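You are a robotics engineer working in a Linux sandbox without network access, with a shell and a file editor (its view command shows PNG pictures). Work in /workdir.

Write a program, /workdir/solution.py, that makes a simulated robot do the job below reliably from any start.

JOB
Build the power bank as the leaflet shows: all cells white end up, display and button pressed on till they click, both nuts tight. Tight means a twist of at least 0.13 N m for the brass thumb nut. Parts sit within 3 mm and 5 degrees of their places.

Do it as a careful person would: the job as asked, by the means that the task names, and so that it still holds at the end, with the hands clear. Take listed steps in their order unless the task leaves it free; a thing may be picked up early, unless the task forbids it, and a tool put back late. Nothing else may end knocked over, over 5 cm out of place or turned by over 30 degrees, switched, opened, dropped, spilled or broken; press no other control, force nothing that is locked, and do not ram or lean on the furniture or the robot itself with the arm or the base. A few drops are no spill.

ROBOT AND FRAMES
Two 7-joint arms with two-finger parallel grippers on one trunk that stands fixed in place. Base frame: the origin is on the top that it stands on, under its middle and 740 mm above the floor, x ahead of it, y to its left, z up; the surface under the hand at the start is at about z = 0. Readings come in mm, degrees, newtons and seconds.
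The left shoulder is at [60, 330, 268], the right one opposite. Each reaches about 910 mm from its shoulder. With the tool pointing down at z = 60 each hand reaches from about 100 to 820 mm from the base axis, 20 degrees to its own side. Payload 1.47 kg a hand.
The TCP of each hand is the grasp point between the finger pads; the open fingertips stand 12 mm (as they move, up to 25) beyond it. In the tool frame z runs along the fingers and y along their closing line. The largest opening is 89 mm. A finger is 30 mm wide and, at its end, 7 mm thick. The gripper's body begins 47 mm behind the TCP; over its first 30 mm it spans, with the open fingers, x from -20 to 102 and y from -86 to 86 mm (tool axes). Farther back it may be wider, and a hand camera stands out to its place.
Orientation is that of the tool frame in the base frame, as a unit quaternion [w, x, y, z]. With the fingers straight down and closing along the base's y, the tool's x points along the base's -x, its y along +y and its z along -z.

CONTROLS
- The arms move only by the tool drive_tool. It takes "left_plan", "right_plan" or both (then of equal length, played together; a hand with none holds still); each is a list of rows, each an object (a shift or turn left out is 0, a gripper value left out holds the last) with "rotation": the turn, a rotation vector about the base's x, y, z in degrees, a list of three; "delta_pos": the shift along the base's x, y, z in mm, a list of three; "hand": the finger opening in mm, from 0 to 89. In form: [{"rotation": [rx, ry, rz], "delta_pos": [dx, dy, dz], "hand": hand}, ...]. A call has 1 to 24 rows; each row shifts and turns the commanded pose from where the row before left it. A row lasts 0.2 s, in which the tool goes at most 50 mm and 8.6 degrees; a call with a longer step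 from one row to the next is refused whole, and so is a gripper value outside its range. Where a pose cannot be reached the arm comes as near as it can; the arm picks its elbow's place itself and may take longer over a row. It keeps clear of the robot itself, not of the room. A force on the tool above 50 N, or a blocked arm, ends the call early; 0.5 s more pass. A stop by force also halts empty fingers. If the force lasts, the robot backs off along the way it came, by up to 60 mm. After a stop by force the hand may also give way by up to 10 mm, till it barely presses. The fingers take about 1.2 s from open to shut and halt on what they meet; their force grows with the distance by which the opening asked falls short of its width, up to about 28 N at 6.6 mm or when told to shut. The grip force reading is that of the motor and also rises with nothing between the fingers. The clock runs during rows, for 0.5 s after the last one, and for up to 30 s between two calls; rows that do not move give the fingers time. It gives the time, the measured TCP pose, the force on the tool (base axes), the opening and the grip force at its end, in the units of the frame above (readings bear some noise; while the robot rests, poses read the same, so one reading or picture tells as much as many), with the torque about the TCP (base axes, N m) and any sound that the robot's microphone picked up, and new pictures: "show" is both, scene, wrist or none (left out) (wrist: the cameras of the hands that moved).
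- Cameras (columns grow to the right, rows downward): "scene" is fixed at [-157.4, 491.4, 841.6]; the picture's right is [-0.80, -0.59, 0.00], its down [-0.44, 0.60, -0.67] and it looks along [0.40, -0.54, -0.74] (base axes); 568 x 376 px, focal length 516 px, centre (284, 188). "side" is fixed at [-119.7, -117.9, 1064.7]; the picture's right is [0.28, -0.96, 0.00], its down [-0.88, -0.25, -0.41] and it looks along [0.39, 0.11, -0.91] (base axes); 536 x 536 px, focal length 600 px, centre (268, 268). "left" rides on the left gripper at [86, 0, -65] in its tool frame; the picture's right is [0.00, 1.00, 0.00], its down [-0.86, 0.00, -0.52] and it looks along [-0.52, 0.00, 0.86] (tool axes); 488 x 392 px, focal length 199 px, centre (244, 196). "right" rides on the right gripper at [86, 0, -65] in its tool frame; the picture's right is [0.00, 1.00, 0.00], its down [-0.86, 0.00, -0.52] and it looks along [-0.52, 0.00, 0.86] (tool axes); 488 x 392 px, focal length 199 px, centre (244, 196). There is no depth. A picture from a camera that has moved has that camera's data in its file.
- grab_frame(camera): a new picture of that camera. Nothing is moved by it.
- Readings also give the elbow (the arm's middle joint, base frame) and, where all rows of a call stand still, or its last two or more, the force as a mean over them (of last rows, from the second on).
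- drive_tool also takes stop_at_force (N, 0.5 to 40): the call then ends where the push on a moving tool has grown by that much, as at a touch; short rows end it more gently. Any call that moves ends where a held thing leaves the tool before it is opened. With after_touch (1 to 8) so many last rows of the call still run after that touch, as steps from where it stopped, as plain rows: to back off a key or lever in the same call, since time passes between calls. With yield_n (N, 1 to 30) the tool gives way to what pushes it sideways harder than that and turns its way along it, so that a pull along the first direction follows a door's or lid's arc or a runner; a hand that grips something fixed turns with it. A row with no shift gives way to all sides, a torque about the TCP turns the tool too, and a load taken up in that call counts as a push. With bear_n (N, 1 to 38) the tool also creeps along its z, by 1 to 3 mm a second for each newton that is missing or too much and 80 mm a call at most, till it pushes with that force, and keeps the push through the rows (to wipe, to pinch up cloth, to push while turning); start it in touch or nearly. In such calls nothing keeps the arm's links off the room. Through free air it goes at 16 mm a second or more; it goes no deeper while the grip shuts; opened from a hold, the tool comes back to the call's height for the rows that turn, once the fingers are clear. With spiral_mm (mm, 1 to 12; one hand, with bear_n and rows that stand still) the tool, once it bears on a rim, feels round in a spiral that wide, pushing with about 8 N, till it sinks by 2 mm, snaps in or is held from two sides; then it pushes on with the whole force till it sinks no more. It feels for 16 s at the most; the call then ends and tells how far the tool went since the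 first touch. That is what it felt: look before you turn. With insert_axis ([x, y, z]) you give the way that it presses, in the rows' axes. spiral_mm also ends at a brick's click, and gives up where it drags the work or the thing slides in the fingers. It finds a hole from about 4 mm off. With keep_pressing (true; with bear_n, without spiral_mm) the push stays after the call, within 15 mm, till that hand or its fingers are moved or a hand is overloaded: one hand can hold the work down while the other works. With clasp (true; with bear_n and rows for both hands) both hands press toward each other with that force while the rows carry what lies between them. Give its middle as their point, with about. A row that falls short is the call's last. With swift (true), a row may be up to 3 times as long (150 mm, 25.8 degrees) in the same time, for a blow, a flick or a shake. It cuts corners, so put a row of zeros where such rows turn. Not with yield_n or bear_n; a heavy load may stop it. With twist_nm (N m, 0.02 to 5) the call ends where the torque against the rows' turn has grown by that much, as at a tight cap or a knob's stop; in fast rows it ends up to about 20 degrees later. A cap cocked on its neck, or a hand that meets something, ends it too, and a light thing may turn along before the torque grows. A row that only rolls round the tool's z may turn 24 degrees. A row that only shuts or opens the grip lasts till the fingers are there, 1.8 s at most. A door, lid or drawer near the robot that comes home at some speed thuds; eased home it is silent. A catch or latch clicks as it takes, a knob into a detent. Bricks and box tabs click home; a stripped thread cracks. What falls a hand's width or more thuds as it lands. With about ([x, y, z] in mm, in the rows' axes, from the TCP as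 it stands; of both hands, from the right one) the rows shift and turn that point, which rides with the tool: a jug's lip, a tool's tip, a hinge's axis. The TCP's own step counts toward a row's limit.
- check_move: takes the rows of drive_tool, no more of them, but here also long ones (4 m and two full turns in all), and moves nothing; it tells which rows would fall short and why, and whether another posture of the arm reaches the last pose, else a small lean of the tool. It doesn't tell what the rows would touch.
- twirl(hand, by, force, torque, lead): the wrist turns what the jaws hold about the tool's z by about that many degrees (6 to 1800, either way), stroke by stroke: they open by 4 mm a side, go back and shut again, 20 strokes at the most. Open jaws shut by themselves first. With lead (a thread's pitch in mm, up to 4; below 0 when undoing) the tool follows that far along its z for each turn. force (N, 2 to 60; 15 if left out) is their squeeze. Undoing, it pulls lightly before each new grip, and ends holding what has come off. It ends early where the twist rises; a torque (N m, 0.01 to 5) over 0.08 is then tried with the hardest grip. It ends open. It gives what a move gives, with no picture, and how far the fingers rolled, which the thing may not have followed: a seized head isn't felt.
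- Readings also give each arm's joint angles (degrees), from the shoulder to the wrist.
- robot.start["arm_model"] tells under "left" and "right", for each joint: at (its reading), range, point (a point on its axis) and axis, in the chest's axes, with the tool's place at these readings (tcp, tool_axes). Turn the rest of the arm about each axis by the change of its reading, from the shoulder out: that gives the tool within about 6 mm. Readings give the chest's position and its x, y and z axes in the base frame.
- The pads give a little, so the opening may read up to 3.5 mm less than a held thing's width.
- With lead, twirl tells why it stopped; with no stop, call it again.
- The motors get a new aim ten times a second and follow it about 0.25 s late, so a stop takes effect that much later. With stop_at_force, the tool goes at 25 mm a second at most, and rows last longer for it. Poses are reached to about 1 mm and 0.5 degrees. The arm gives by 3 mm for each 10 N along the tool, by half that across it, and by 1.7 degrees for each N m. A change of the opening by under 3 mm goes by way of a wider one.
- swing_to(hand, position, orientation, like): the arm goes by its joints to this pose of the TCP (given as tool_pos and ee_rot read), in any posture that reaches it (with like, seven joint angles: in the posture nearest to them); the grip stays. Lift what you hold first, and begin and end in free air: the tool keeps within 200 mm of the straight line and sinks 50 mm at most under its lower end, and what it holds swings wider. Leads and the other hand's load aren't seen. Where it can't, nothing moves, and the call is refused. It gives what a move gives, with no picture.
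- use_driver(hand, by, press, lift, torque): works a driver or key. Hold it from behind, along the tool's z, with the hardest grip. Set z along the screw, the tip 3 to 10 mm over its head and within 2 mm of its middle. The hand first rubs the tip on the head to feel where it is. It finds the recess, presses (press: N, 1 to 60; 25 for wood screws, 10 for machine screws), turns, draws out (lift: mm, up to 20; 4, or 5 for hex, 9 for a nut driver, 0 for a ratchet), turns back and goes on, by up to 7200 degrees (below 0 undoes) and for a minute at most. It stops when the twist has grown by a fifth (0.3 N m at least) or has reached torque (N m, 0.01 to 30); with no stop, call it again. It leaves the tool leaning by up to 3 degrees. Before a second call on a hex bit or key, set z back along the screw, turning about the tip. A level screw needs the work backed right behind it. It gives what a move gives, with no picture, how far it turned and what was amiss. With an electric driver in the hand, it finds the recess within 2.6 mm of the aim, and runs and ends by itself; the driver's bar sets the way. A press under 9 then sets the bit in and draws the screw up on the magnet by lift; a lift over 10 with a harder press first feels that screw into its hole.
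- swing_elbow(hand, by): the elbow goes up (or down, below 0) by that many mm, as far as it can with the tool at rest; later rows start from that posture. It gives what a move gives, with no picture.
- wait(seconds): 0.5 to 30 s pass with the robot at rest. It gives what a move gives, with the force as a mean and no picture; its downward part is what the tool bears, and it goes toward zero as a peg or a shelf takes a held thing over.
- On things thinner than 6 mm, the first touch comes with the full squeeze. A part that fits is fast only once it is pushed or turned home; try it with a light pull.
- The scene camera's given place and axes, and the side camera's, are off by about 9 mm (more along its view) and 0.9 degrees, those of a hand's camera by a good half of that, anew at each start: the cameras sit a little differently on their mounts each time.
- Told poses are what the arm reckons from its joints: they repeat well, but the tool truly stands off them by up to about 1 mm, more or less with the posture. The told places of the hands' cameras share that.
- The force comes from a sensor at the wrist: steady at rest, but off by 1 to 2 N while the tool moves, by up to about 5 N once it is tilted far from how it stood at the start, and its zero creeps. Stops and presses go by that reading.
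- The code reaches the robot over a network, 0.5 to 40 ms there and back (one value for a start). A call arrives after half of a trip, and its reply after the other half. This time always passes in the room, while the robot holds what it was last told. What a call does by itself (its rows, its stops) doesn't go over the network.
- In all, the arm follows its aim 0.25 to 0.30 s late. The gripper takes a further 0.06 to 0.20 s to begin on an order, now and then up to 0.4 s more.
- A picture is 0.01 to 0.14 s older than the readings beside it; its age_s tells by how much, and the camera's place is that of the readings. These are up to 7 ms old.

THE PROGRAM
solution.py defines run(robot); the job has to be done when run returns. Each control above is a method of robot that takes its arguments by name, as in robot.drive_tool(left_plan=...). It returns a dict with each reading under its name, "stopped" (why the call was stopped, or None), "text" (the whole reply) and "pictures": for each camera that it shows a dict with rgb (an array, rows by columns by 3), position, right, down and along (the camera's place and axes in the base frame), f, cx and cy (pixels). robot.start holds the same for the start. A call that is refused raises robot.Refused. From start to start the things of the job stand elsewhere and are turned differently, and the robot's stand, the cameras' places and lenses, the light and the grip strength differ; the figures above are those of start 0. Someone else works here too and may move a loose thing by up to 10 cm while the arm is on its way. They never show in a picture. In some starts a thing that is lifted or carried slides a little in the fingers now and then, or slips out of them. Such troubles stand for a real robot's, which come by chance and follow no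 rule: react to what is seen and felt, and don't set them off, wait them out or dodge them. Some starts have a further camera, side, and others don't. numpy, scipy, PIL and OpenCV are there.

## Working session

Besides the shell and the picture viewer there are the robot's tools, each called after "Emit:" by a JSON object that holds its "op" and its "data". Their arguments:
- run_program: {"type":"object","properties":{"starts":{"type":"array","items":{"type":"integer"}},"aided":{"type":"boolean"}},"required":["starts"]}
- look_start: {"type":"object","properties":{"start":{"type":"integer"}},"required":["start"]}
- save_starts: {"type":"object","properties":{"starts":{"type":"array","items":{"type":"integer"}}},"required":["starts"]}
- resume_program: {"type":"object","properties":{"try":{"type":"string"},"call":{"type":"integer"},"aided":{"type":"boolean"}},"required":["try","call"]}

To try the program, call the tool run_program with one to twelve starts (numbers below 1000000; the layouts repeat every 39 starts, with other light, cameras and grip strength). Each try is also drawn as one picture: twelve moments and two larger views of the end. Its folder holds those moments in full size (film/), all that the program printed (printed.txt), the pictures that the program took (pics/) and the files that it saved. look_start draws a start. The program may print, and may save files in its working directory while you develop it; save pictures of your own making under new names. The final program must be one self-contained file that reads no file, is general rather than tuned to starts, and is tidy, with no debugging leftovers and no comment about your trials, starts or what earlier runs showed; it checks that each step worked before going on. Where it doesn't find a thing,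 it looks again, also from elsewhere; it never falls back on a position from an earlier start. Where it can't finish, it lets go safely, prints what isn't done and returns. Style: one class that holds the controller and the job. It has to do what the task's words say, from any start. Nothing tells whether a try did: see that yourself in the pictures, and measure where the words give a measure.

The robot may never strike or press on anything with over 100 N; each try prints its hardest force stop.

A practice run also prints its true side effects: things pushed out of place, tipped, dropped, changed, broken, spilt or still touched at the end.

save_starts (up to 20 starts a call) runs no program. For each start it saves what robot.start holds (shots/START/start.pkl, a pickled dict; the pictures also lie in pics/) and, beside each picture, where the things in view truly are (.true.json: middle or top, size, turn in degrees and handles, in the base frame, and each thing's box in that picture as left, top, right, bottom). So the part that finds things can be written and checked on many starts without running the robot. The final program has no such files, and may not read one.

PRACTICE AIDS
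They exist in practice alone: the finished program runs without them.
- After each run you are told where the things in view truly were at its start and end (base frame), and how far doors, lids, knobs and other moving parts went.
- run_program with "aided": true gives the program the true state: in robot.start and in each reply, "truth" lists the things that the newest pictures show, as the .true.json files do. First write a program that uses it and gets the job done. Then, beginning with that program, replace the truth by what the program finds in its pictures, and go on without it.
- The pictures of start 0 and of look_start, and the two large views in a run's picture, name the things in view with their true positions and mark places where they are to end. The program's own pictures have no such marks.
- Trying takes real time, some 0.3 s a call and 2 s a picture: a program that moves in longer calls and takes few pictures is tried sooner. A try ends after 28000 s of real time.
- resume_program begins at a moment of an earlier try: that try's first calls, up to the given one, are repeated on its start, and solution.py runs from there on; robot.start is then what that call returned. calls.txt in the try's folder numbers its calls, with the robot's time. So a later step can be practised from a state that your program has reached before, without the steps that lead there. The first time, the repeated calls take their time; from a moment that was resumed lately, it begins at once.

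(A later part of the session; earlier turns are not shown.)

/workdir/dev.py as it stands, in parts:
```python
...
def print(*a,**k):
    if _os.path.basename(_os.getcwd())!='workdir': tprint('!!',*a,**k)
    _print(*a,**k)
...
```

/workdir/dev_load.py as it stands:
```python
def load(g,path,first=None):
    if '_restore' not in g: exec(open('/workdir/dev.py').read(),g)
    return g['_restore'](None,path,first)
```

View /workdir/v/x.png

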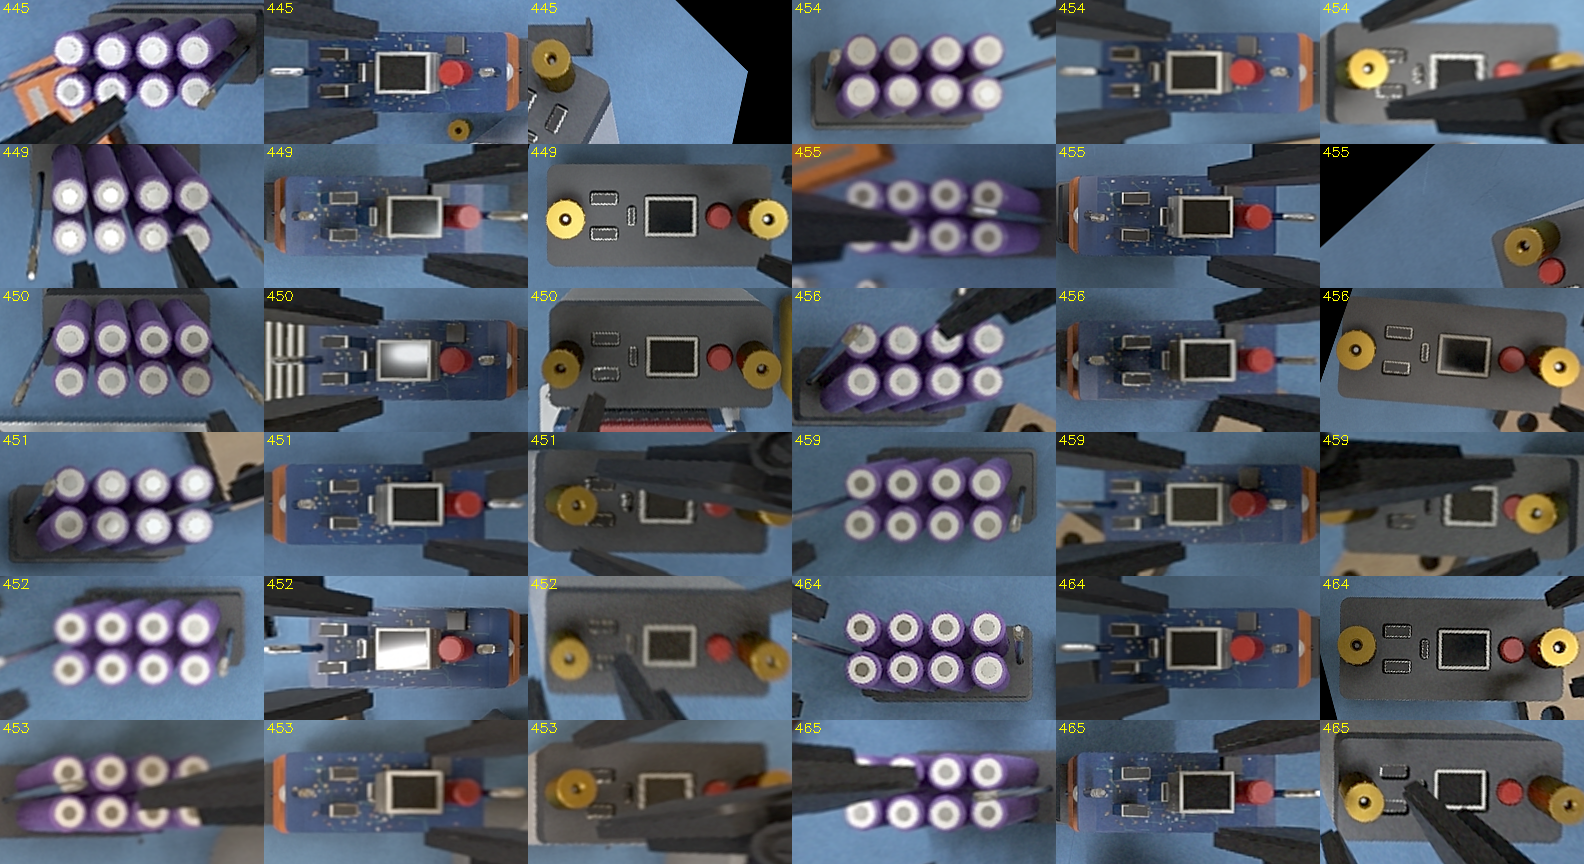

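```bash
cd /workdir; sed -n '404,470p' runs/052_start455/trace.txt | cut -c1-150; echo ======; sed -n '400,470p' runs/052_start445/trace.txt | cut -c1-150
```

```text
  seated nut (296.5 -93.6 100.1 y-170.3 t0.1) [0.07 0.01 0.07|0.03 0.07 -0.00] 0.73/67
== checkpoint thumb nut call 763 t 1275.5
--- thumb nut 763 1275.5 cpu 106
  plan thumb nut right 3.92 27 0.0 18 None
  refit nut (578.2 -288.6 -0.1 y0.4 t0.0) [-0.25 -0.30 -0.00|0.00 0.00 -0.00] 0.91/58
  refit nut (578.4 -288.6 -0.1 y0.4 t0.0) [0.18 0.03 -0.06|0.00 0.00 0.00] 0.78/124
  down [ 0.4   0.1  -0.08]
  grip -0.08 17.7 [-0.8  0.4  1.3]
  load [0.16 -0.05 -0.04|0.04 0.07 -0.00] now [0.18 -0.05 -28.65|0.20 0.05 -0.10] 0.74/53
  assembly base (248.9 -90.2 0.2 y-5.6 t0.0) [-0.27 -1.10 0.20|-0.00 -0.00 -0.29] 0.57/656
  assembly base (248.9 -90.2 0.2 y-5.6 t0.0) [-0.00 0.00 0.20|-0.00 -0.00 -0.03] 0.57/645
  load [-0.07 0.04 0.03|-0.03 -0.19 0.00] now [0.11 -0.01 -28.62|0.17 -0.14 -0.10] 0.63/53
  assembly base (249.0 -90.2 0.1 y-5.7 t0.0) [0.07 0.02 0.13|-0.00 -0.00 -0.08] 0.58/999
  assembly base (249.2 -90.3 -0.1 y-5.7 t0.0) [0.19 -0.09 -0.08|-0.00 0.00 0.02] 0.56/343
  assembly base (249.2 -90.2 0.1 y-5.7 t0.0) [0.16 0.02 0.07|0.00 0.00 -0.03] 0.70/368
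(-0.5 -0.2)(0.1 0.2)  lower 100.0 106.4 [-0.4  0.   1.4]
  eased 106.0 [-0.5  0.2  0.9]
  extra 797 {'fingers rolled': 1190.0, 'strokes': 7}
  extra 798 {'fingers rolled': 900.0, 'strokes': 6}
  STOP 799 twirl the twist at the wrist rose to the torque asked for
  extra 799 {'fingers rolled': 386.0, 'strokes': 5}
  STOP 801 drive_tool stopped in row 3 (right hand): the torque grew by the amount asked; the commanded pose is now the measured one
  tight 103.21
  assembly base (248.3 -93.0 0.1 y-4.9 t0.0) [-0.41 -2.84 0.05|0.00 0.00 0.78] 0.18/475
  seated nut (201.3 -88.6 99.3 y-34.9 t0.0) [0.07 0.48 -0.73|-0.01 0.00 -0.00] 0.25/56
  assembly base (248.9 -93.6 0.1 y-5.9 t0.0) [0.63 -0.58 0.07|0.00 -0.00 -0.97] 0.17/596
  seated nut (203.5 -90.0 104.9 y-35.9 t0.0) [2.27 0.06 4.94|0.00 0.03 -0.00] 0.33/67
  search thumb nut [  41.65 -248.75  361.65   71.25]
== checkpoint thumb nut call 816 t 1511.7
  assembly base (248.6 -97.3 0.1 y-12.2 t0.0) [0.07 -3.72 0.09|0.00 -0.00 -6.32] 0.22/1331
  assembly base (248.8 -97.4 -0.0 y-12.4 t0.0) [0.27 -0.04 -0.02|0.00 0.00 -0.21] 0.29/644
  nut 100.98
(-0.2 0.2)(-0.6 -0.2)(-0.5 -0.1)(-0.0 0.5)(-0.1 0.0)  STOP 836 twirl the twist at the wrist rose to the torque asked for
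  extra 836 {'fingers rolled': 253.0, 'strokes': 3}
  STOP 838 drive_tool stopped in row 3 (right hand): the torque grew by the amount asked; the commanded pose is now the measured one
  tight 100.48
  assembly base (245.6 -97.8 -0.0 y-13.7 t0.0) [-2.82 -1.05 -0.02|0.00 -0.00 -1.51] 0.10/1416
  assembly base (245.7 -97.9 -0.1 y-13.7 t0.0) [0.15 -0.11 -0.08|0.00 0.00 -0.00] 0.10/712
  assembly base (245.5 -99.7 -0.1 y-11.7 t0.0) [-2.52 -2.94 -0.06|-0.00 -0.00 0.49] 0.12/2185
  assembly base (245.3 -99.5 -0.0 y-11.8 t0.0) [-0.24 0.14 -0.01|-0.00 -0.00 -0.05] 0.13/2295
  assembly base (299.1 -156.4 0.4 y-81.0 t0.0) [1.13 0.34 0.36|-0.00 -0.00 -0.97] 0.46/2379
  assembly base (299.1 -156.4 0.4 y-81.0 t0.0) [-0.01 0.01 0.36|-0.00 -0.00 -0.01] 0.49/2447
  assembly base (275.6 -222.4 0.3 y-90.0 t0.0) [-0.93 1.00 0.28|0.00 0.00 -1.96] 0.11/2180
  assembly base (275.4 -222.5 0.2 y-89.9 t0.0) [0.15 -0.19 0.22|-0.00 -0.00 0.11] 0.11/2009
  assembly base (335.8 -190.6 0.1 y9.3 t0.0) [-2.94 -0.90 0.10|0.00 -0.00 1.25] 0.13/2404
  assembly base (335.7 -189.4 0.0 y9.0 t0.0) [0.10 1.25 0.03|-0.00 -0.00 -0.21] 0.11/2599
  assembly base (291.2 -101.8 0.2 y-82.5 t0.0) [-1.64 -1.22 0.19|0.00 -0.00 1.46] 0.18/2569
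  assembly base (291.3 -104.0 0.4 y-81.9 t0.0) [2.16 -0.23 0.36|0.00 0.00 0.67] 0.20/2544
  assembly base (271.5 73.8 0.2 y-0.4 t0.0) [-1.10 9.15 0.19|-0.00 0.00 -0.37] 0.19/275
  assembly base (271.6 73.3 0.2 y-0.2 t0.0) [0.09 -0.48 0.24|-0.00 0.00 0.16] 0.16/753
  assembly base (243.7 -183.7 0.3 y-70.6 t0.0) [-1.24 7.86 0.27|-0.00 -0.00 1.42] 0.10/3713
  assembly base (244.1 -183.2 0.2 y-71.0 t0.0) [-0.33 0.56 0.23|0.00 -0.00 -0.47] 0.09/2489
!! Trouble: the power bank is not where it was.
  assembly base (298.8 -156.3 0.2 y-80.9 t0.0) [-0.10 -0.28 0.17|0.00 -0.00 0.04] 0.49/1192
  assembly base (298.5 -156.5 -0.0 y-80.9 t0.0) [0.11 -0.31 -0.01|0.00 -0.00 0.03] 0.55/498
  nut 100.38
(-0.1 0.1)  STOP 880 twirl the twist at the wrist rose to the torque asked for
  extra 880 {'fingers rolled': 1.0, 'strokes': 2}
  STOP 882 drive_tool stopped in row 3 (right hand): the torque grew by the amount asked; the commanded pose is now the measured one
  tight 100.28
!! The power bank is built.
end 888 1644.6 cpu 121
======
  extra 770 {'fingers rolled': 900.0, 'strokes': 6}
  STOP 771 twirl the twist at the wrist rose to the torque asked for
  extra 771 {'fingers rolled': 309.0, 'strokes': 4}
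  STOP 773 drive_tool stopped in row 4 (right hand): the torque grew by the amount asked; the commanded pose is now the measured one
  tight 98.45
  assembly base (371.8 -117.9 -0.2 y90.8 t0.0) [-0.16 0.57 -0.21|-0.00 -0.00 0.44] 0.58/557
  seated nut (371.2 -70.6 100.0 y105.8 t0.1) [-0.13 -0.03 -0.04|0.05 -0.05 0.00] 0.74/66
== checkpoint thumb nut call 777 t 1313.4
--- thumb nut 777 1313.4 cpu 113
  plan thumb nut right 16.4 27 35.0 18 [170.  30.]
  refit nut (423.0 -125.4 0.1 y-0.8 t0.0) [0.06 -0.13 -0.02|0.00 0.00 -0.00] 0.78/51
  refit nut (423.3 -125.5 0.1 y-0.8 t0.0) [0.30 -0.04 0.03|0.00 0.00 -0.00] 0.75/110
  down [-0.89 -0.86 -0.12]
  grip -0.12 17.9 [-0.1  0.5 -1. ]
  load [0.16 -0.12 -0.00|0.04 0.22 -0.00] now [13.61 -0.12 -28.91|0.27 -34.58 -0.02] 0.60/54
  refit nut (170.1 30.5 -0.0 y45.0 t0.0) [0.39 0.32 -0.03|0.00 0.00 0.00] 0.75/52
  plan thumb nut right 2.6 27 0.0 18 None
  refit nut (169.8 30.3 -0.0 y45.0 t0.0) [-0.30 0.04 -0.01|0.00 0.00 0.00] 0.77/57
  refit nut (170.0 30.5 0.1 y45.0 t0.0) [0.31 0.00 0.14|0.00 0.00 0.00] 0.75/122
  down [ 0.18  0.27 -0.2 ]
  grip -0.2 17.9 [-0.3  0.1 -0.3]
  load [-0.15 0.05 -0.11|-0.02 -0.07 -0.00] now [-0.35 0.05 -28.41|-0.10 -0.29 0.23] 0.71/52
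  assembly base (371.9 -117.7 0.5 y90.9 t0.0) [0.20 -0.08 0.47|0.00 -0.00 0.08] 0.56/596
  assembly base (371.9 -117.7 0.4 y90.9 t0.0) [0.08 -0.05 0.36|0.00 -0.00 -0.00] 0.53/652
  load [-0.02 -0.03 0.02|0.01 -0.01 -0.00] now [-0.38 0.02 -28.40|-0.09 -0.29 0.23] 0.70/52
  assembly base (371.9 -117.9 0.2 y91.0 t0.0) [-0.14 -0.04 0.18|0.00 -0.00 0.05] 0.54/1288
  assembly base (372.0 -118.0 -0.1 y90.9 t0.0) [-0.14 -0.05 -0.07|0.00 -0.00 -0.02] 0.61/633
  assembly base (372.1 -117.7 0.1 y90.9 t0.0) [0.13 -0.18 0.11|0.00 0.00 -0.09] 0.63/500
(-0.5 -1.3)(0.1 0.4)(0.1 -0.0)  lower 100.0 104.1 [-0.4 -0.8  0.1]
  eased 104.09 [1.1 1.8 1.1]
  extra 834 {'fingers rolled': 1210.0, 'strokes': 7}
  extra 835 {'fingers rolled': 910.0, 'strokes': 6}
  STOP 836 twirl the twist at the wrist rose to the torque asked for
  extra 836 {'fingers rolled': 249.0, 'strokes': 4}
  STOP 838 drive_tool stopped in row 3 (right hand): the torque grew by the amount asked; the commanded pose is now the measured one
  tight 99.29
  assembly base (371.4 -117.3 -0.1 y90.1 t0.0) [0.58 0.51 -0.06|-0.00 0.00 -0.84] 0.10/629
  seated nut (370.8 -168.4 98.8 y-29.9 t0.1) [1.17 -3.51 -1.15|0.12 0.01 0.00] 0.73/66
== checkpoint thumb nut call 842 t 1567.4
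  assembly base (372.4 -119.0 0.2 y90.8 t0.0) [-1.71 -0.99 0.17|0.00 -0.00 0.70] 0.12/801
  assembly base (372.2 -119.1 0.2 y90.7 t0.0) [-0.07 0.23 0.19|-0.00 0.00 -0.08] 0.12/412
  assembly base (371.6 -121.5 -0.2 y90.0 t0.0) [-4.18 -0.18 -0.24|0.00 -0.00 -0.14] 0.14/2725
  assembly base (371.7 -121.6 -0.3 y89.9 t0.0) [-0.14 -0.12 -0.26|-0.00 0.00 -0.07] 0.13/2563
  assembly base (413.9 -190.8 -0.4 y152.6 t0.0) [-1.95 -1.58 -0.35|-0.00 0.00 0.62] 0.46/2239
  assembly base (413.9 -190.9 -0.4 y152.6 t0.0) [-0.06 0.02 -0.36|-0.00 0.00 -0.03] 0.51/2673
  assembly base (461.4 -215.5 -0.3 y152.7 t0.0) [-1.85 -0.75 -0.26|-0.00 -0.00 0.69] 0.27/1976
  assembly base (461.6 -215.6 -0.3 y152.7 t0.0) [-0.16 -0.01 -0.26|-0.00 0.00 0.04] 0.25/2323
  assembly base (521.4 -204.0 0.2 y85.6 t0.0) [1.26 2.09 0.17|0.00 -0.00 -2.39] 0.16/2653
  assembly base (521.0 -203.5 -0.0 y85.2 t0.0) [0.43 0.42 -0.03|-0.00 0.00 -0.45] 0.17/2079
  assembly base (521.3 -150.1 0.2 y92.0 t0.0) [-2.67 2.25 0.20|-0.00 -0.00 0.03] 0.17/3008
  assembly base (520.9 -150.0 0.2 y91.9 t0.0) [0.10 0.36 0.20|-0.00 0.00 -0.10] 0.19/2429
  assembly base (524.3 5.7 -0.0 y87.0 t0.0) [1.02 -0.87 -0.01|-0.00 0.00 -0.96] 0.17/1870
  assembly base (524.4 6.3 -0.2 y87.0 t0.0) [0.63 -0.06 -0.22|-0.00 -0.00 -0.09] 0.16/1993
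  assembly base (519.6 -58.2 0.1 y89.7 t0.0) [9.19 3.49 0.09|0.00 0.00 -2.27] 0.13/3768
  assembly base (520.3 -58.1 0.1 y89.0 t0.0) [0.14 -0.69 0.13|0.00 0.00 -0.69] 0.16/2459
!! Trouble: the power bank is not where it was.
  assembly base (414.3 -191.0 -0.3 y152.6 t0.0) [-0.43 -0.04 -0.33|-0.00 0.00 -0.02] 0.48/1021
  assembly base (414.3 -191.0 -0.2 y152.5 t0.0) [0.05 -0.00 -0.22|-0.00 0.00 -0.03] 0.49/430
  nut 99.9
(-0.2 0.0)  STOP 881 drive_tool stopped in row 4 (right hand): the torque grew by the amount asked; the commanded pose is now the measured one
  assembly base (413.9 -190.9 0.1 y152.4 t0.0) [0.43 0.11 0.11|-0.00 0.00 -0.16] 0.46/1350
  assembly base (413.8 -191.0 0.1 y152.4 t0.0) [0.02 0.12 0.07|-0.00 0.00 0.03] 0.53/665
  nut 100.17
(0.0 -0.4)(0.4 -0.2)(-0.2 0.0)  STOP 900 drive_tool stopped in row 16 (right hand): the torque grew by the amount asked; the commanded pose is now the
!! The power bank is built.
end 907 1666.3 cpu 134
```

View /workdir/runs/052_start455/film.png

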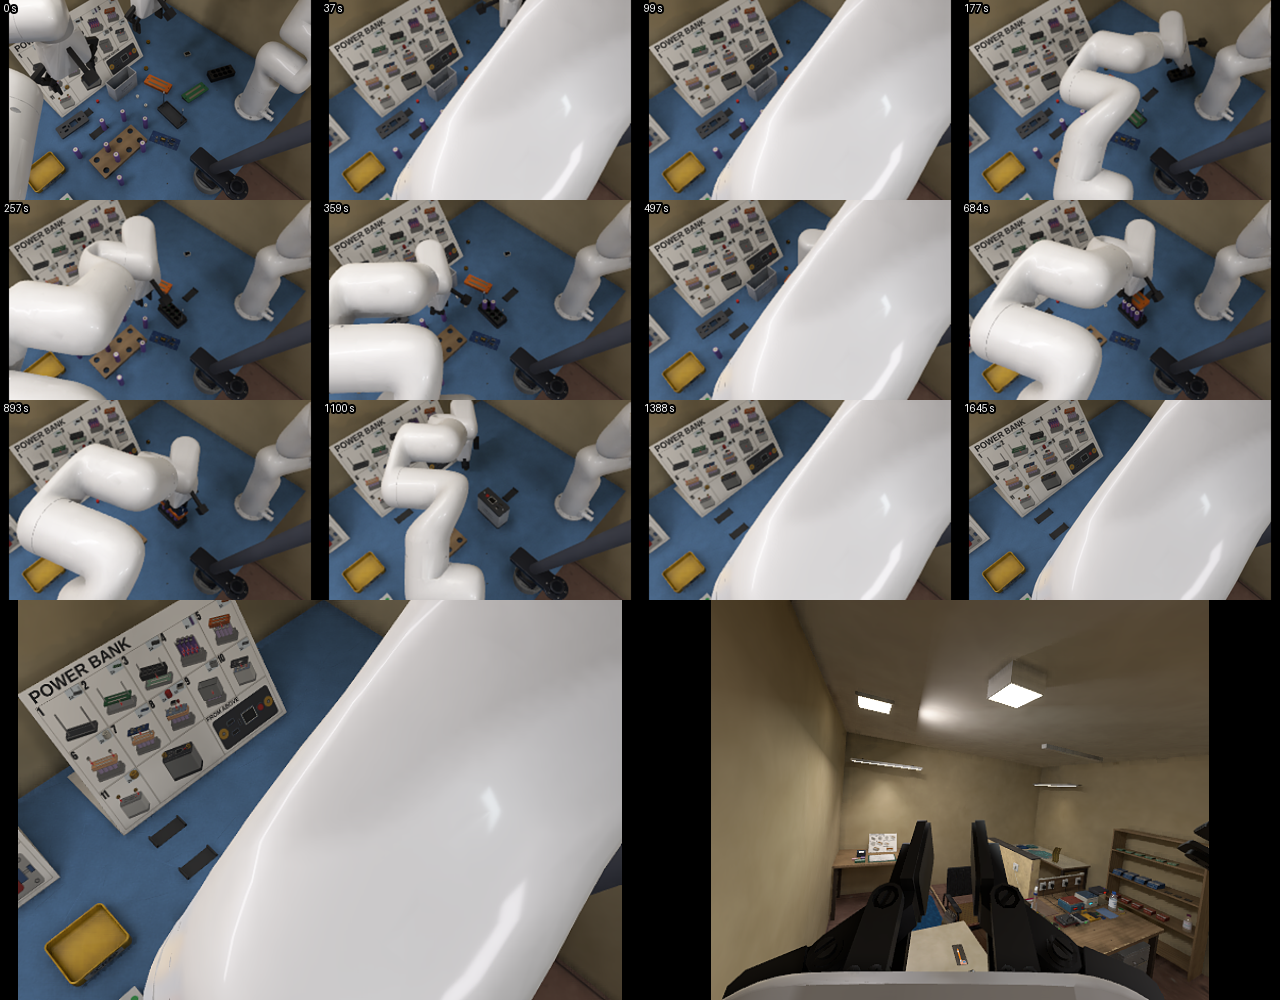

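```bash
cd /workdir; ls runs/052_start455 | head -30 | tr '\n' ' '; sed -n '797,803p;832,839p' runs/052_start455/calls.txt | cut -c1-260; for f in runs/05[12]*/trace.txt; do echo -n "${f:14:3}: "; awk '/^--- thumb nut/{p=1} p' $f | grep -o "STOP [0-9]* drive_tool stopped in row [0-9]*\|STOP [0-9]* twirl\|rolled': [0-9.]*, 'strokes': [0-9]*\|^  nut [0-9.]*\|^--- thumb\|assembly base ([^)]*)" | sed "s/STOP [0-9]* drive_tool stopped in row /B/; s/STOP [0-9]* twirl/T/; s/rolled': \([0-9]*\).0, 'strokes': /\1\//; s/assembly base .* y\(.*\) t.*/y\1/; s/--- thumb/|/; s/  nut.*/|chk/" | awk '/^y/{v=substr($0,2); if(l==""||(v-l)^2>2){printf "%s ",$0}; l=v; next}{printf "%s ",$0}'; echo; done | cut -c1-260; grep -l "crack" runs/*/printed.txt runs/*/trace.txt 2>/dev/null
```

```text
calls.txt film film.png log.pkl pics printed.txt solution.py state_0000.pkl state_0035.pkl state_0072.pkl state_0130.pkl state_0164.pkl state_0200.pkl state_0239.pkl state_0273.pkl state_0312.pkl state_0346.pkl state_0381.pkl state_0420.pkl state_0456.pkl state_0489.pkl state_0520.pkl state_0588.pkl state_0620.pkl state_0656.pkl state_0688.pkl state_0726.pkl state_0763.pkl state_0816.pkl swings.txt 797 1387.8 s twirl
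798 1448.0 s twirl
799 1492.0 s twirl
800 1493.1 s drive_tool
801 1494.2 s drive_tool
802 1495.3 s drive_tool
803 1496.1 s drive_tool
832 1529.3 s drive_tool
833 1531.1 s drive_tool
834 1532.4 s drive_tool
835 1539.8 s drive_tool
836 1557.5 s twirl
837 1558.6 s drive_tool
838 1559.7 s drive_tool
839 1560.8 s drive_tool
392: | y-89.6 1100/7 900/6 T 133/3 B4 y-94.0 | 950/6 1080/7 T 133/3 B3 T 800/6 B3 T T 1/2 B3 |chk B3 |chk B3 
395: | y169.6 1140/7 900/6 T 133/3 B4 | 950/6 890/6 T 310/4 B6 |chk T 1/2 B4 |chk T 11/2 B3 
396: | y45.4 1010/7 900/6 T 257/4 B4 y43.1 | 970/6 900/6 T 283/4 B3 |chk T 1/2 B3 |chk B19 
398: | y11.2 1000/7 900/6 T 258/4 B4 y7.5 | 1010/7 900/6 T 263/4 B3 y5.0 |chk B3 |chk B17 
399: | y-93.6 1170/7 900/6 T 133/3 B6 | 940/6 910/6 T 431/5 B3 |chk B3 |chk T 1/2 B3 
400: | y-65.0 1040/7 930/6 T 183/4 B7 | 970/6 900/6 T 326/4 B3 |chk B15 |chk B3 
401: | y-171.0 1210/7 880/6 T 84/3 B4 y-173.7 | y-176.3 1180/7 900/6 T 84/3 B4 y-178.8 |chk B3 |chk B11 
403: | y-169.5 1180/7 900/6 T 109/3 B4 y-171.1 | 970/6 900/6 T 310/4 B3 y-168.7 |chk B3 |chk B11 
404: | y89.5 1090/7 T 1071/8 B4 y92.8 | 1110/7 900/6 T 134/3 B3 |chk B20 |chk T 2/2 B5 
405: | y-4.6 1020/7 900/6 T 233/4 B4 | 1010/7 900/6 T 258/4 B4 |chk B22 |chk T 11/2 B3 
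407: | y20.2 1030/7 900/7 T 193/4 B3 y18.0 | 1070/7 890/6 T 232/4 B3 y16.5 |chk T 2/2 B4 |chk T 1/2 B3 
409: | y-133.8 1020/7 900/6 T 232/4 B4 y-135.6 | 1080/7 900/6 T 325/7 B3 y179.8 y-178.9 y179.2 y-90.6 y-92.4 y-87.9 y179.6 |chk B3 |chk B13 
445: | y90.4 940/6 900/6 T 309/4 B4 | 1210/7 910/6 T 249/4 B3 y152.6 y85.6 y92.0 y87.0 y89.7 y152.6 |chk B4 |chk B16 
449: | y165.8 1010/7 1080/7 T 211/5 B4 | 1130/7 1070/7 T 208/4 B4 |chk B3 |chk T 1/2 B3 
450: | y-89.7 1110/7 900/6 T 134/3 B3 | 980/6 1080/7 T 109/3 B3 |chk B4 |chk B4 
451: | y-109.6 990/7 910/6 T 258/4 B3 | 1130/7 900/6 T 133/3 B4 |chk B16 |chk B24 
452: | y-101.9 1020/7 1067/8 T 44/3 B3 y-104.5 | 990/7 900/6 T 273/5 B3 |chk T 2/2 B3 |chk B4 
453: | y-134.3 1010/7 940/6 T 206/4 B3 y-136.1 | 1030/7 910/6 T 222/4 B3 y-138.1 |chk B3 |chk B3 
454: | y82.7 1080/7 900/6 T 196/4 B4 | 1200/7 900/6 T 84/3 B4 |chk B8 |chk T 1/2 B3 
455: | y-4.3 1130/7 930/6 T 85/3 B4 | 1190/7 900/6 T 386/5 B3 y-12.2 |chk T 253/3 B3 y-11.7 y-81.0 y-90.0 y9.3 y-82.5 y-0.4 y-70.6 y-80.9 |chk T 1/2 B3 
456: | y116.7 1100/7 T 1060/8 B4 | 970/6 900/6 T 234/4 T 62/3 B3 y114.6 y110.7 |chk B17 |chk T 11/2 B3 
459: | y-146.7 1000/7 900/6 T 257/4 B3 y-149.0 | 1050/7 900/6 T 206/4 B3 |chk T 1/2 B3 y-151.8 |chk B3 
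464: | y84.1 1060/7 900/6 T 207/4 B4 | 1060/7 940/6 T 134/3 B3 y80.8 |chk T 1/2 B3 |chk B3 
465: | y-179.1 1100/7 T 1060/8 B4 | 1050/7 920/6 T 208/4 B3 |chk T 2/2 B3 |chk B13 
```

```bash
cd /workdir; ls runs | head -40 | tr '\n' ' '; grep -il "torque" runs/0[012]*/printed.txt runs/0[012]*/trace.txt 2>/dev/null; ls *.py | tr '\n' ' '; grep -l "twirl" *.py
```

```text
003_start0 004_start0 005_start0 006_start1 006_start2 006_start5 006_start9 007_start1 007_start18 007_start5 008_start1 009_start1 010_start1 011_start1 012_start1 013_start1 014_start5 015_start5 016_start5 017_start5 018_start5 019_start5 020_start5 021_start5 022_start5 023_start5 024_start5 025_start5 026_start5 027_start5 028_start5 029_start5 030_start0 030_start1 030_start2 030_start3 030_start4 030_start6 030_start7 030_start8 runs/003_start0/printed.txt
runs/028_start5/printed.txt
runs/029_start5/printed.txt
allpos.py bundle0.py bundle1.py bundle2.py carve.py carvev.py ck.py ck2.py ck3.py ck4.py ck5.py ck6.py ck7.py cols.py core.py data.py det1.py det2.py det3.py dev.py dev_load.py dims.py dry.py dryt.py ed.py exp_a.py exp_att.py exp_b.py exp_ck.py exp_collect.py exp_fall.py exp_lib.py exp_lib2.py exp_probe.py exp_run.py exp_sp.py exp_survey.py exp_sw.py fc.py fc2.py fc3.py final_v1.py fing.py g31.py gaps.py ih.py kin0.py lg.py lib0.py lib1.py m1.py models0.py mv.py nb.py off.py ortho.py p11.py p11b.py parts1.py post.py slides.py solution.py sph.py t1.py t2.py t3.py t4.py t5.py t6.py t7.py t8.py t9.py t_fall.py t_fl.py t_near.py tools.py tries.py vd.py ver.py we.py we10.py we2.py we3.py we4.py we5.py we6.py we7.py we8.py we9.py why.py why2.py core.py
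final_v1.py
solution.py
```

```bash
cd /workdir; grep -i "torque\|twist\|twirl" runs/028_start5/printed.txt runs/029_start5/printed.txt | cut -c1-330 | head -30; sed -n '/^--- thumb nut/,$p' runs/051_start392/trace.txt | grep -v "assembly\|load\|refit" | cut -c1-130 | sed -n '12,40p'; python3 - <<'E'
import pickle,glob,numpy as np
for run in ('052_start455','052_start451'):
    log=pickle.load(open('runs/%s/log.pkl'%run,'rb'))
    for e in log[-8:]:
        h=e['cam']; r=e['readings']; print(run,e['n'],r[h+'_ft_torque'],r[h+'_ft_force'])
E
```

```text
runs/028_start5/printed.txt:twirl 61.30000000000007 [0.23 -0.10 103.20|0.01 -0.36 -120.08] 27.6 [ 0.3 -0.5 -0.4]
runs/028_start5/printed.txt:twirl 60.0 [0.80 -0.16 101.50|-0.29 -0.07 -110.39] 27.6 [ 0.4 -0.7 -0.1]
runs/028_start5/printed.txt:  STOP 807 the twist at the wrist rose to the torque asked for
runs/028_start5/printed.txt:twirl 44.5 [1.08 0.02 100.40|-0.68 0.53 85.57] 26.7 [ 0.5 -0.9 -0.2]
runs/028_start5/printed.txt:['fingers rolled: 386.0', 'strokes: 5', 'stopped: the twist at the wrist rose to the torque asked for']
runs/028_start5/printed.txt:== checkpoint twirled call 809 t 1186.5
runs/029_start5/printed.txt:twirl 62.40000000000009 [-0.98 -0.24 102.69|-1.14 0.95 139.96] 27.6 [ 0.1 -0.5 -0.2] -152.4
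runs/029_start5/printed.txt:twirl 60.200000000000045 [-0.78 -0.07 101.50|-0.55 0.93 139.34] 27.6 [ 0.1 -0.7 -0.2] -152.9
runs/029_start5/printed.txt:  STOP 862 the twist at the wrist rose to the torque asked for
runs/029_start5/printed.txt:twirl 43.59999999999991 [0.23 -1.90 100.61|-0.47 0.19 -71.39] 27.6 [ 0.2 -0.7 -0.3] -4.6
runs/029_start5/printed.txt:== checkpoint twirled call 864 t 1409.1
runs/029_start5/printed.txt:  STOP 867 stopped in row 6 (left hand): the torque grew by the amount asked; the commanded pose is now the measured one
runs/029_start5/printed.txt:stopped in row 6 (left hand): the torque grew by the amount asked; the commanded pose is now the measured one -2.22:0.00
  tight 98.91
  seated nut (169.9 77.0 99.4 y-64.0 t0.1) [-0.33 -0.32 -0.56|0.04 -0.07 -0.00] 0.69/66
== checkpoint thumb nut call 830 t 1414.4
--- thumb nut 830 1414.4 cpu 158
  plan thumb nut right 4.29 27 0.0 18 None
  down [ 0.01  0.2  -1.02]
  grip -1.02 17.6 [-1.  -0.8 -0.6]
(1.0 0.6)(0.0 0.5)(-0.2 0.7)(0.3 -0.2)  lower 100.0 107.13 [-1.  -1.  -1.1]
  eased 104.73 [-0.9  1.6 -2.9]
  extra 863 {'fingers rolled': 950.0, 'strokes': 6}
  extra 864 {'fingers rolled': 1080.0, 'strokes': 7}
  STOP 865 twirl the twist at the wrist rose to the torque asked for
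  extra 865 {'fingers rolled': 133.0, 'strokes': 3}
  STOP 867 drive_tool stopped in row 3 (right hand): the torque grew by the amount asked; the commanded pose is now the measured o
  tight 104.64
  extra 868 {'fingers rolled': -821.0, 'strokes': 6}
  STOP 871 twirl the twist at the wrist rose to the torque asked for
  extra 871 {'fingers rolled': 800.0, 'strokes': 6}
  STOP 873 drive_tool stopped in row 3 (right hand): the torque grew by the amount asked; the commanded pose is now the measured o
  tight 104.24
  STOP 874 twirl the twist at the wrist rose to the torque asked for
  extra 874 {'fingers rolled': -1.0, 'strokes': 2}
  STOP 877 twirl the twist at the wrist rose to the torque asked for
  extra 877 {'fingers rolled': 1.0, 'strokes': 2}
  STOP 879 drive_tool stopped in row 3 (right hand): the torque grew by the amount asked; the commanded pose is now the measured o
  tight 103.74
  seated nut (163.0 -20.6 99.7 y100.9 t0.1) [0.08 0.40 -0.34|-0.06 -0.02 0.00] 0.70/66
== checkpoint thumb nut call 883 t 1765.2
  nut 99.42
052_start455 846 [-0.02, -0.07, -0.02] [-0.5, 0.2, 1.4]
052_start455 850 [0.01, -0.06, -0.02] [-0.4, 0.0, 1.4]
052_start455 854 [-0.01, -0.08, -0.02] [-0.5, 0.1, 1.2]
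052_start455 857 [0.0, -0.1, -0.02] [-0.6, 0.0, 1.2]
052_start455 860 [-0.02, -0.08, -0.01] [-0.5, 0.2, 1.3]
052_start455 863 [-0.01, -0.09, -0.01] [-0.6, 0.1, 1.4]
052_start455 870 [-0.02, -0.09, -0.02] [-0.6, 0.2, 1.4]
052_start455 874 [-0.01, -0.08, -0.02] [-0.5, 0.1, 1.2]
052_start451 750 [0.01, -0.01, -0.01] [0.0, 0.0, 0.7]
052_start451 761 [-0.02, 0.0, -0.01] [0.0, 0.3, 0.6]
052_start451 765 [-0.04, -0.01, -0.01] [0.0, 0.4, 0.6]
052_start451 778 [0.03, -0.01, -0.02] [0.0, -0.1, 0.9]
052_start451 784 [-0.06, -0.05, -0.01] [-0.2, 0.5, 0.3]
052_start451 788 [0.03, -0.04, -0.01] [-0.2, -0.1, 0.7]
052_start451 801 [-0.02, -0.04, 0.0] [-0.2, 0.3, 0.4]
052_start451 805 [-0.05, 0.02, -0.01] [0.2, 0.4, 0.4]
```

```bash
cd /workdir; sed -n '36,58p' runs/052_start454/trace.txt | cut -c1-150; echo; sed -n '28,42p' runs/052_start464/trace.txt | cut -c1-150; echo; sed -n '310,322p' runs/052_start464/trace.txt | cut -c1-170; echo; sed -n '206,220p' runs/052_start456/trace.txt | cut -c1-170; echo; sed -n '66,78p' runs/052_start459/trace.txt | cut -c1-170
```

```text
  refit base (177.2 29.3 0.0 y82.8 t0.0) [-0.69 -7.16 0.03|0.00 0.00 -7.23] 0.69/394
  base 0.0
== checkpoint base call 66 t 139.7
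--- contact plate 66 139.7 cpu 43
  plan contact plate right 9.85 54 0.0 45 None
  refit plate (294.6 -362.1 0.9 y74.2 t1.1) [0.17 -0.10 0.62|-0.85 -0.46 -0.02] 0.86/261
  refit plate (294.6 -362.1 0.1 y74.2 t0.6) [-0.06 -0.01 -0.87|0.44 0.34 0.04] 0.82/547
  down [0.26 0.07 6.35]
!! Trouble: something is in the way of the fingers.
  plan contact plate right 14.3 54 0.0 45 [400. 150.]
  refit plate (294.5 -361.9 1.0 y74.3 t0.2) [0.23 0.10 0.90|0.38 -0.08 0.03] 0.84/244
  refit plate (294.4 -362.3 0.3 y74.2 t0.2) [-0.40 0.01 -0.70|-0.06 0.13 -0.02] 0.82/522
  down [ 0.15 -0.36  6.06]
!! Trouble: something is in the way of the fingers.
  plan contact plate right 15.05 54 0.0 45 [400. 150.]
  refit plate (294.7 -362.0 1.3 y74.2 t1.2) [0.29 -0.16 1.00|-0.92 -0.08 -0.00] 0.83/273
  refit plate (294.5 -362.1 0.3 y74.2 t0.4) [-0.07 0.13 -0.95|0.80 -0.07 -0.00] 0.82/562
  down [ 0.27  0.05 -1.72]
  grip -1.72 44.9 [-1.1  0.1  3.7]
  load [-0.05 0.05 -0.41|-0.12 -0.25 -0.18] now [-26.81 0.05 -23.82|0.09 -0.13 -0.09] 0.78/268
  refit plate (400.1 150.3 -1.1 y14.9 t1.0) [0.20 0.26 -1.13|0.67 -0.69 -0.05] 0.76/273
  plan contact plate right 5.72 54 0.0 45 None
  refit plate (399.3 150.0 0.5 y14.9 t0.2) [-0.89 -0.06 1.65|-0.61 0.46 -0.07] 0.80/261

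== checkpoint base call 32 t 60.4
--- contact plate 32 60.4 cpu 29
  plan contact plate left 4.89 54 0.0 45 None
  refit plate (296.7 -190.0 4.7 y75.6 t4.3) [0.43 0.06 0.67|-0.83 0.11 0.05] 0.85/268
  refit plate (296.5 -190.2 4.5 y75.6 t4.3) [-0.21 0.11 -0.31|0.15 -0.07 -0.04] 0.83/556
  down [-0.02 -0.91  2.63]
!! Trouble: something is in the way of the fingers.
  plan contact plate left 10.26 54 0.0 45 None
  refit plate (296.6 -189.4 2.7 y75.6 t3.9) [0.90 0.11 -1.70|0.30 -0.42 0.01] 0.78/267
  refit plate (296.5 -189.9 3.7 y75.6 t3.9) [-0.60 -0.01 0.93|-0.16 0.02 -0.03] 0.77/557
  search cell holder [ 230.41 -395.59  550.41  -75.59]
  found cell holder (363.1 -282.3 -0.2 y65.8 t0.0) 0.85 0.88
!! Trouble: the cell holder is not where it was.
  plan contact plate right 10.74 54 0.0 45 [330. -70.]
  refit plate (296.6 -190.5 3.5 y75.5 t2.8) [-0.53 -0.23 -0.19|0.45 -1.15 -0.04] 0.82/275

  assembly base (250.4 -30.0 0.1 y84.3 t0.0) [-0.38 0.07 0.13|-0.00 -0.00 0.09] 0.62/235
(-0.2 0.0)  lower 103.0 103.35 [0.3 0.2 0.4]
  lower 72.0 73.95 [ 0.  -0.2  1.3]
  assembly base (250.5 -29.5 -0.4 y84.2 t0.0) [0.11 0.11 -0.45|-0.00 -0.00 -0.06] 0.66/533
  seated spacer (255.2 17.4 74.2 y99.2 t0.0) [-0.27 0.13 -0.83|-0.02 -0.04 -0.00] 0.76/52
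== checkpoint spacer call 646 t 978.5
--- spacer 646 978.5 cpu 105
  plan spacer right 20.71 21 58.0 12 [170. -30.]
!! Trouble: no clear way for the right arm.
  plan spacer right 19.43 21 58.0 12 [170. -30.]
  refit spacer (39.9 -243.6 0.0 y0.3 t0.0) [0.18 0.55 -0.01|0.00 0.00 0.00] 0.80/29
  refit spacer (39.8 -243.8 0.0 y0.3 t0.0) [-0.09 -0.26 -0.04|0.00 0.00 0.00] 0.75/87
  down [-1.17 -0.1  -0.61]

  assembly base (223.7 -98.3 0.1 y116.4 t0.0) [-0.05 0.25 0.05|0.00 0.00 0.02] 0.54/1124
  assembly base (223.5 -98.4 -0.0 y116.4 t0.0) [0.04 0.21 -0.01|0.00 -0.00 0.02] 0.58/532
  assembly base (223.9 -98.5 0.1 y116.3 t0.0) [-0.25 -0.11 0.15|0.00 -0.00 -0.04] 0.52/289
(0.5 0.1)(0.0 0.1)  lower 27 26.62 [-1.   0.6 -0.8]
  lower 22.0 22.52 [-0.4 -0.1 -0.5]
  assembly base (223.5 -98.2 0.1 y116.4 t0.0) [0.16 0.06 0.09|0.00 0.00 0.03] 0.59/655
  seated cell (228.2 -131.2 8.6 y161.4 t0.1) [-0.10 0.08 0.61|0.04 -0.05 -0.00] 0.64/43
== checkpoint cell call 388 t 598.8
--- cell cap 388 598.8 cpu 76
  plan cell cap left 7.15 54 0.0 45 None
!! Trouble: no clear way for the left arm.
  plan cell cap left 8.99 54 0.0 45 None
  refit cap (20.4 -151.5 0.1 y112.0 t0.0) [-0.05 0.11 -0.00|0.00 0.00 -0.09] 0.88/280
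  refit cap (20.4 -151.5 0.2 y112.0 t0.0) [0.02 0.00 0.03|0.00 0.00 0.02] 0.84/579
  down [-0.24  0.16 -1.07]

  REFUSED 118 swing_to it found no way there; nothing moved [ 65. -22. -14.  85. -86.   2.  58.]
  REFUSED 119 swing_to it found no way there; nothing moved [ 56. -20. -30.  91. -35.  33.  76.]
  REFUSED 120 swing_to it found no way there; nothing moved [ 95. -20. -31. 112. -62.  42.  86.]
  REFUSED 121 swing_to it found no way there; nothing moved [ 79. -23.  -5. 123. -49.  -5.  33.]
  REFUSED 122 swing_to it found no way there; nothing moved [  66.  -16.  -42.   82. -121.    7.  106.]
  REFUSED 123 swing_to it found no way there; nothing moved [ 55. -17. -17.  90. -94.  25.  82.]
  REFUSED 124 swing_to it found no way there; nothing moved [ 89. -12. -53. 125. -59.  -8. 114.]
!! Trouble: no clear way for the right arm.
  REFUSED 126 swing_to it found no way there; nothing moved [ 97. -11. -18. 112. -54.  23.  57.]
  REFUSED 127 swing_to it found no way there; nothing moved [ 69.  -8.   4. 133. -73.   3. 116.]
  REFUSED 128 swing_to it found no way there; nothing moved [ 98. -13. -51. 127. -70.  16.  96.]
  REFUSED 129 swing_to it found no way there; nothing moved [ 116.  -17.  -75.  133. -111.   25.   76.]
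  REFUSED 131 swing_to it found no way there; nothing moved [ 85. -21. -41. 135. -46.  64.  72.]
```

```bash
cd /workdir; sed -n '46,90p' runs/052_start459/trace.txt | cut -c1-130; awk '$1>=100 && $1<=140' runs/052_start459/swings.txt | cut -c1-170 | awk 'NR<=6 || $17!="nan"'; grep -c REFUSED runs/05[12]*/trace.txt | tr '\n' ' ' | sed 's/runs.05._start//g; s/.trace.txt//g'
```

```text
== checkpoint contact plate call 71 t 151.2
--- cell holder 71 151.2 cpu 40
  plan cell holder left 7.33 54 0.0 45 None
  refit holder (262.5 -354.7 0.4 y147.8 t0.0) [-0.16 1.20 0.05|0.00 0.00 -0.11] 0.75/329
  refit holder (262.6 -354.7 0.4 y147.8 t0.0) [-0.02 -0.00 0.07|0.00 0.00 -0.00] 0.39/682
  search cell holder [ 102.56 -514.71  422.56 -194.71]
  found cell holder (201.7 -402.6 0.6 y146.5 t0.0) 0.81 0.86
!! Trouble: the cell holder is not where it was.
  plan cell holder right 19.55 54 0.0 45 None
  refit holder (202.2 -403.6 0.7 y146.5 t0.0) [-0.97 0.62 0.07|0.00 0.00 -0.02] 0.78/330
  refit holder (202.2 -403.9 0.5 y146.4 t0.0) [-0.12 0.21 -0.17|0.00 0.00 -0.05] 0.73/684
  down [ 0.3  -0.11 -0.42]
  grip -0.42 44.8 [0.4 0.1 0. ]
  REFUSED 110 swing_to it found no way there; nothing moved [ 163.  -40.  -95.   73. -165.  -54.  129.]
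  REFUSED 112 swing_to it found no way there; nothing moved [  84.  -16.  -28.  154. -105.  -39.   75.]
  REFUSED 113 swing_to it found no way there; nothing moved [  85.    6.  -26.  124. -101.   34.   83.]
  REFUSED 114 swing_to it found no way there; nothing moved [ 88. -18. -23. 104. -86.  57. 108.]
  REFUSED 115 swing_to it found no way there; nothing moved [  92.  -19.  -52.  134. -105.   15.   34.]
  REFUSED 116 swing_to it found no way there; nothing moved [ 71. -11. -20. 116. -16.   0.  61.]
  REFUSED 117 swing_to it found no way there; nothing moved [ 76.   6. -45. 117. -77.  29.  33.]
  REFUSED 118 swing_to it found no way there; nothing moved [ 65. -22. -14.  85. -86.   2.  58.]
  REFUSED 119 swing_to it found no way there; nothing moved [ 56. -20. -30.  91. -35.  33.  76.]
  REFUSED 120 swing_to it found no way there; nothing moved [ 95. -20. -31. 112. -62.  42.  86.]
  REFUSED 121 swing_to it found no way there; nothing moved [ 79. -23.  -5. 123. -49.  -5.  33.]
  REFUSED 122 swing_to it found no way there; nothing moved [  66.  -16.  -42.   82. -121.    7.  106.]
  REFUSED 123 swing_to it found no way there; nothing moved [ 55. -17. -17.  90. -94.  25.  82.]
  REFUSED 124 swing_to it found no way there; nothing moved [ 89. -12. -53. 125. -59.  -8. 114.]
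!! Trouble: no clear way for the right arm.
  REFUSED 126 swing_to it found no way there; nothing moved [ 97. -11. -18. 112. -54.  23.  57.]
  REFUSED 127 swing_to it found no way there; nothing moved [ 69.  -8.   4. 133. -73.   3. 116.]
  REFUSED 128 swing_to it found no way there; nothing moved [ 98. -13. -51. 127. -70.  16.  96.]
  REFUSED 129 swing_to it found no way there; nothing moved [ 116.  -17.  -75.  133. -111.   25.   76.]
  REFUSED 131 swing_to it found no way there; nothing moved [ 85. -21. -41. 135. -46.  64.  72.]
  REFUSED 132 swing_to it found no way there; nothing moved [ 62. -14. -19. 100. -16.  16.  34.]
  REFUSED 133 swing_to it found no way there; nothing moved [ 54. -19. -11. 110. -12.  31.  36.]
  REFUSED 134 swing_to it found no way there; nothing moved [ 66.  -8. -15.  95. -58.   6.  36.]
  REFUSED 135 swing_to it found no way there; nothing moved [ 32. -19. -30. 126. -31.  16.  36.]
  REFUSED 136 swing_to it found no way there; nothing moved [ 79. -31.   8.  87. -99.  50.  35.]
  REFUSED 137 swing_to it found no way there; nothing moved [ 52. -10. -29.  99. -67.  31.  36.]
  load [-0.24 -0.04 -0.29|0.12 -0.00 -0.05] now [0.15 -0.04 -32.36|0.08 0.11 -0.17] 0.80/337
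  assembly base (187.9 -47.9 0.2 y33.3 t0.0) [0.21 0.21 0.23|-0.00 0.00 0.26] 0.70/482
  assembly base (187.9 -47.9 0.2 y33.3 t0.0) [-0.07 0.01 0.23|-0.00 -0.00 0.00] 0.70/467
  load [-0.00 -0.00 -0.00|-0.00 -0.00 0.01] now [0.15 -0.05 -32.36|0.08 0.10 -0.17] 0.79/337
  assembly base (188.0 -47.9 0.1 y33.3 t0.0) [0.03 -0.01 0.13|-0.00 0.00 -0.04] 0.69/717
  assembly base (188.0 -47.9 0.0 y33.3 t0.0) [0.04 -0.06 0.01|0.00 0.00 -0.01] 0.69/207
110 right 90.6 40.5 -140.9 156.4 -152.0 -60.3 140.9 163.0 -40.0 -95.0 73.0 -165.0 -54.5 129.0 nan nan nan nan nan nan nan 0
111 right 90.6 40.5 -140.9 156.4 -152.0 -60.3 140.9 88.8 7.5 -95.0 114.9 -121.0 -71.0 132.3 87.1 9.3 -94.3 115.0 -119.5 -72.5 131.2 2.9000000000000057
112 right 87.1 9.3 -94.3 115.0 -119.5 -72.5 131.2 84.2 -15.8 -27.9 154.3 -105.5 -39.5 75.4 nan nan nan nan nan nan nan 0
113 right 87.1 9.3 -94.3 115.0 -119.5 -72.5 131.2 85.0 5.5 -26.3 124.3 -101.2 34.4 83.4 nan nan nan nan nan nan nan 0
114 right 87.1 9.3 -94.3 115.0 -119.5 -72.5 131.2 88.1 -17.9 -22.8 103.8 -86.4 56.9 108.1 nan nan nan nan nan nan nan 0
115 right 87.1 9.3 -94.3 115.0 -119.5 -72.5 131.2 92.2 -18.9 -52.0 133.9 -105.3 15.0 33.7 nan nan nan nan nan nan nan 0
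130 right 86.9 9.3 -94.2 114.9 -119.6 -72.5 131.2 53.9 -11.6 -54.5 84.8 -100.8 -27.5 41.7 49.8 -10.9 -51.5 85.4 -98.1 -28.1 40.2 3.5
138 right 49.8 -10.9 -51.5 85.4 -98.1 -28.1 40.2 59.0 -21.0 -11.9 96.4 -101.3 48.2 32.6 54.9 -20.6 -9.1 96.3 -100.3 47.4 33.0 2.5
139 right 54.9 -20.6 -9.1 96.3 -100.3 47.4 33.0 65.7 -26.8 -0.2 154.1 -0.1 52.7 32.4 66.8 -26.6 -1.3 154.0 -0.5 52.9 32.7 2.799999999999983
392:0 395:1 396:0 398:0 399:0 400:0 401:1 403:0 404:0 405:0 407:0 409:0 445:0 449:0 450:0 451:0 452:0 453:0 454:0 455:0 456:0 459:25 464:1 465:0 
```

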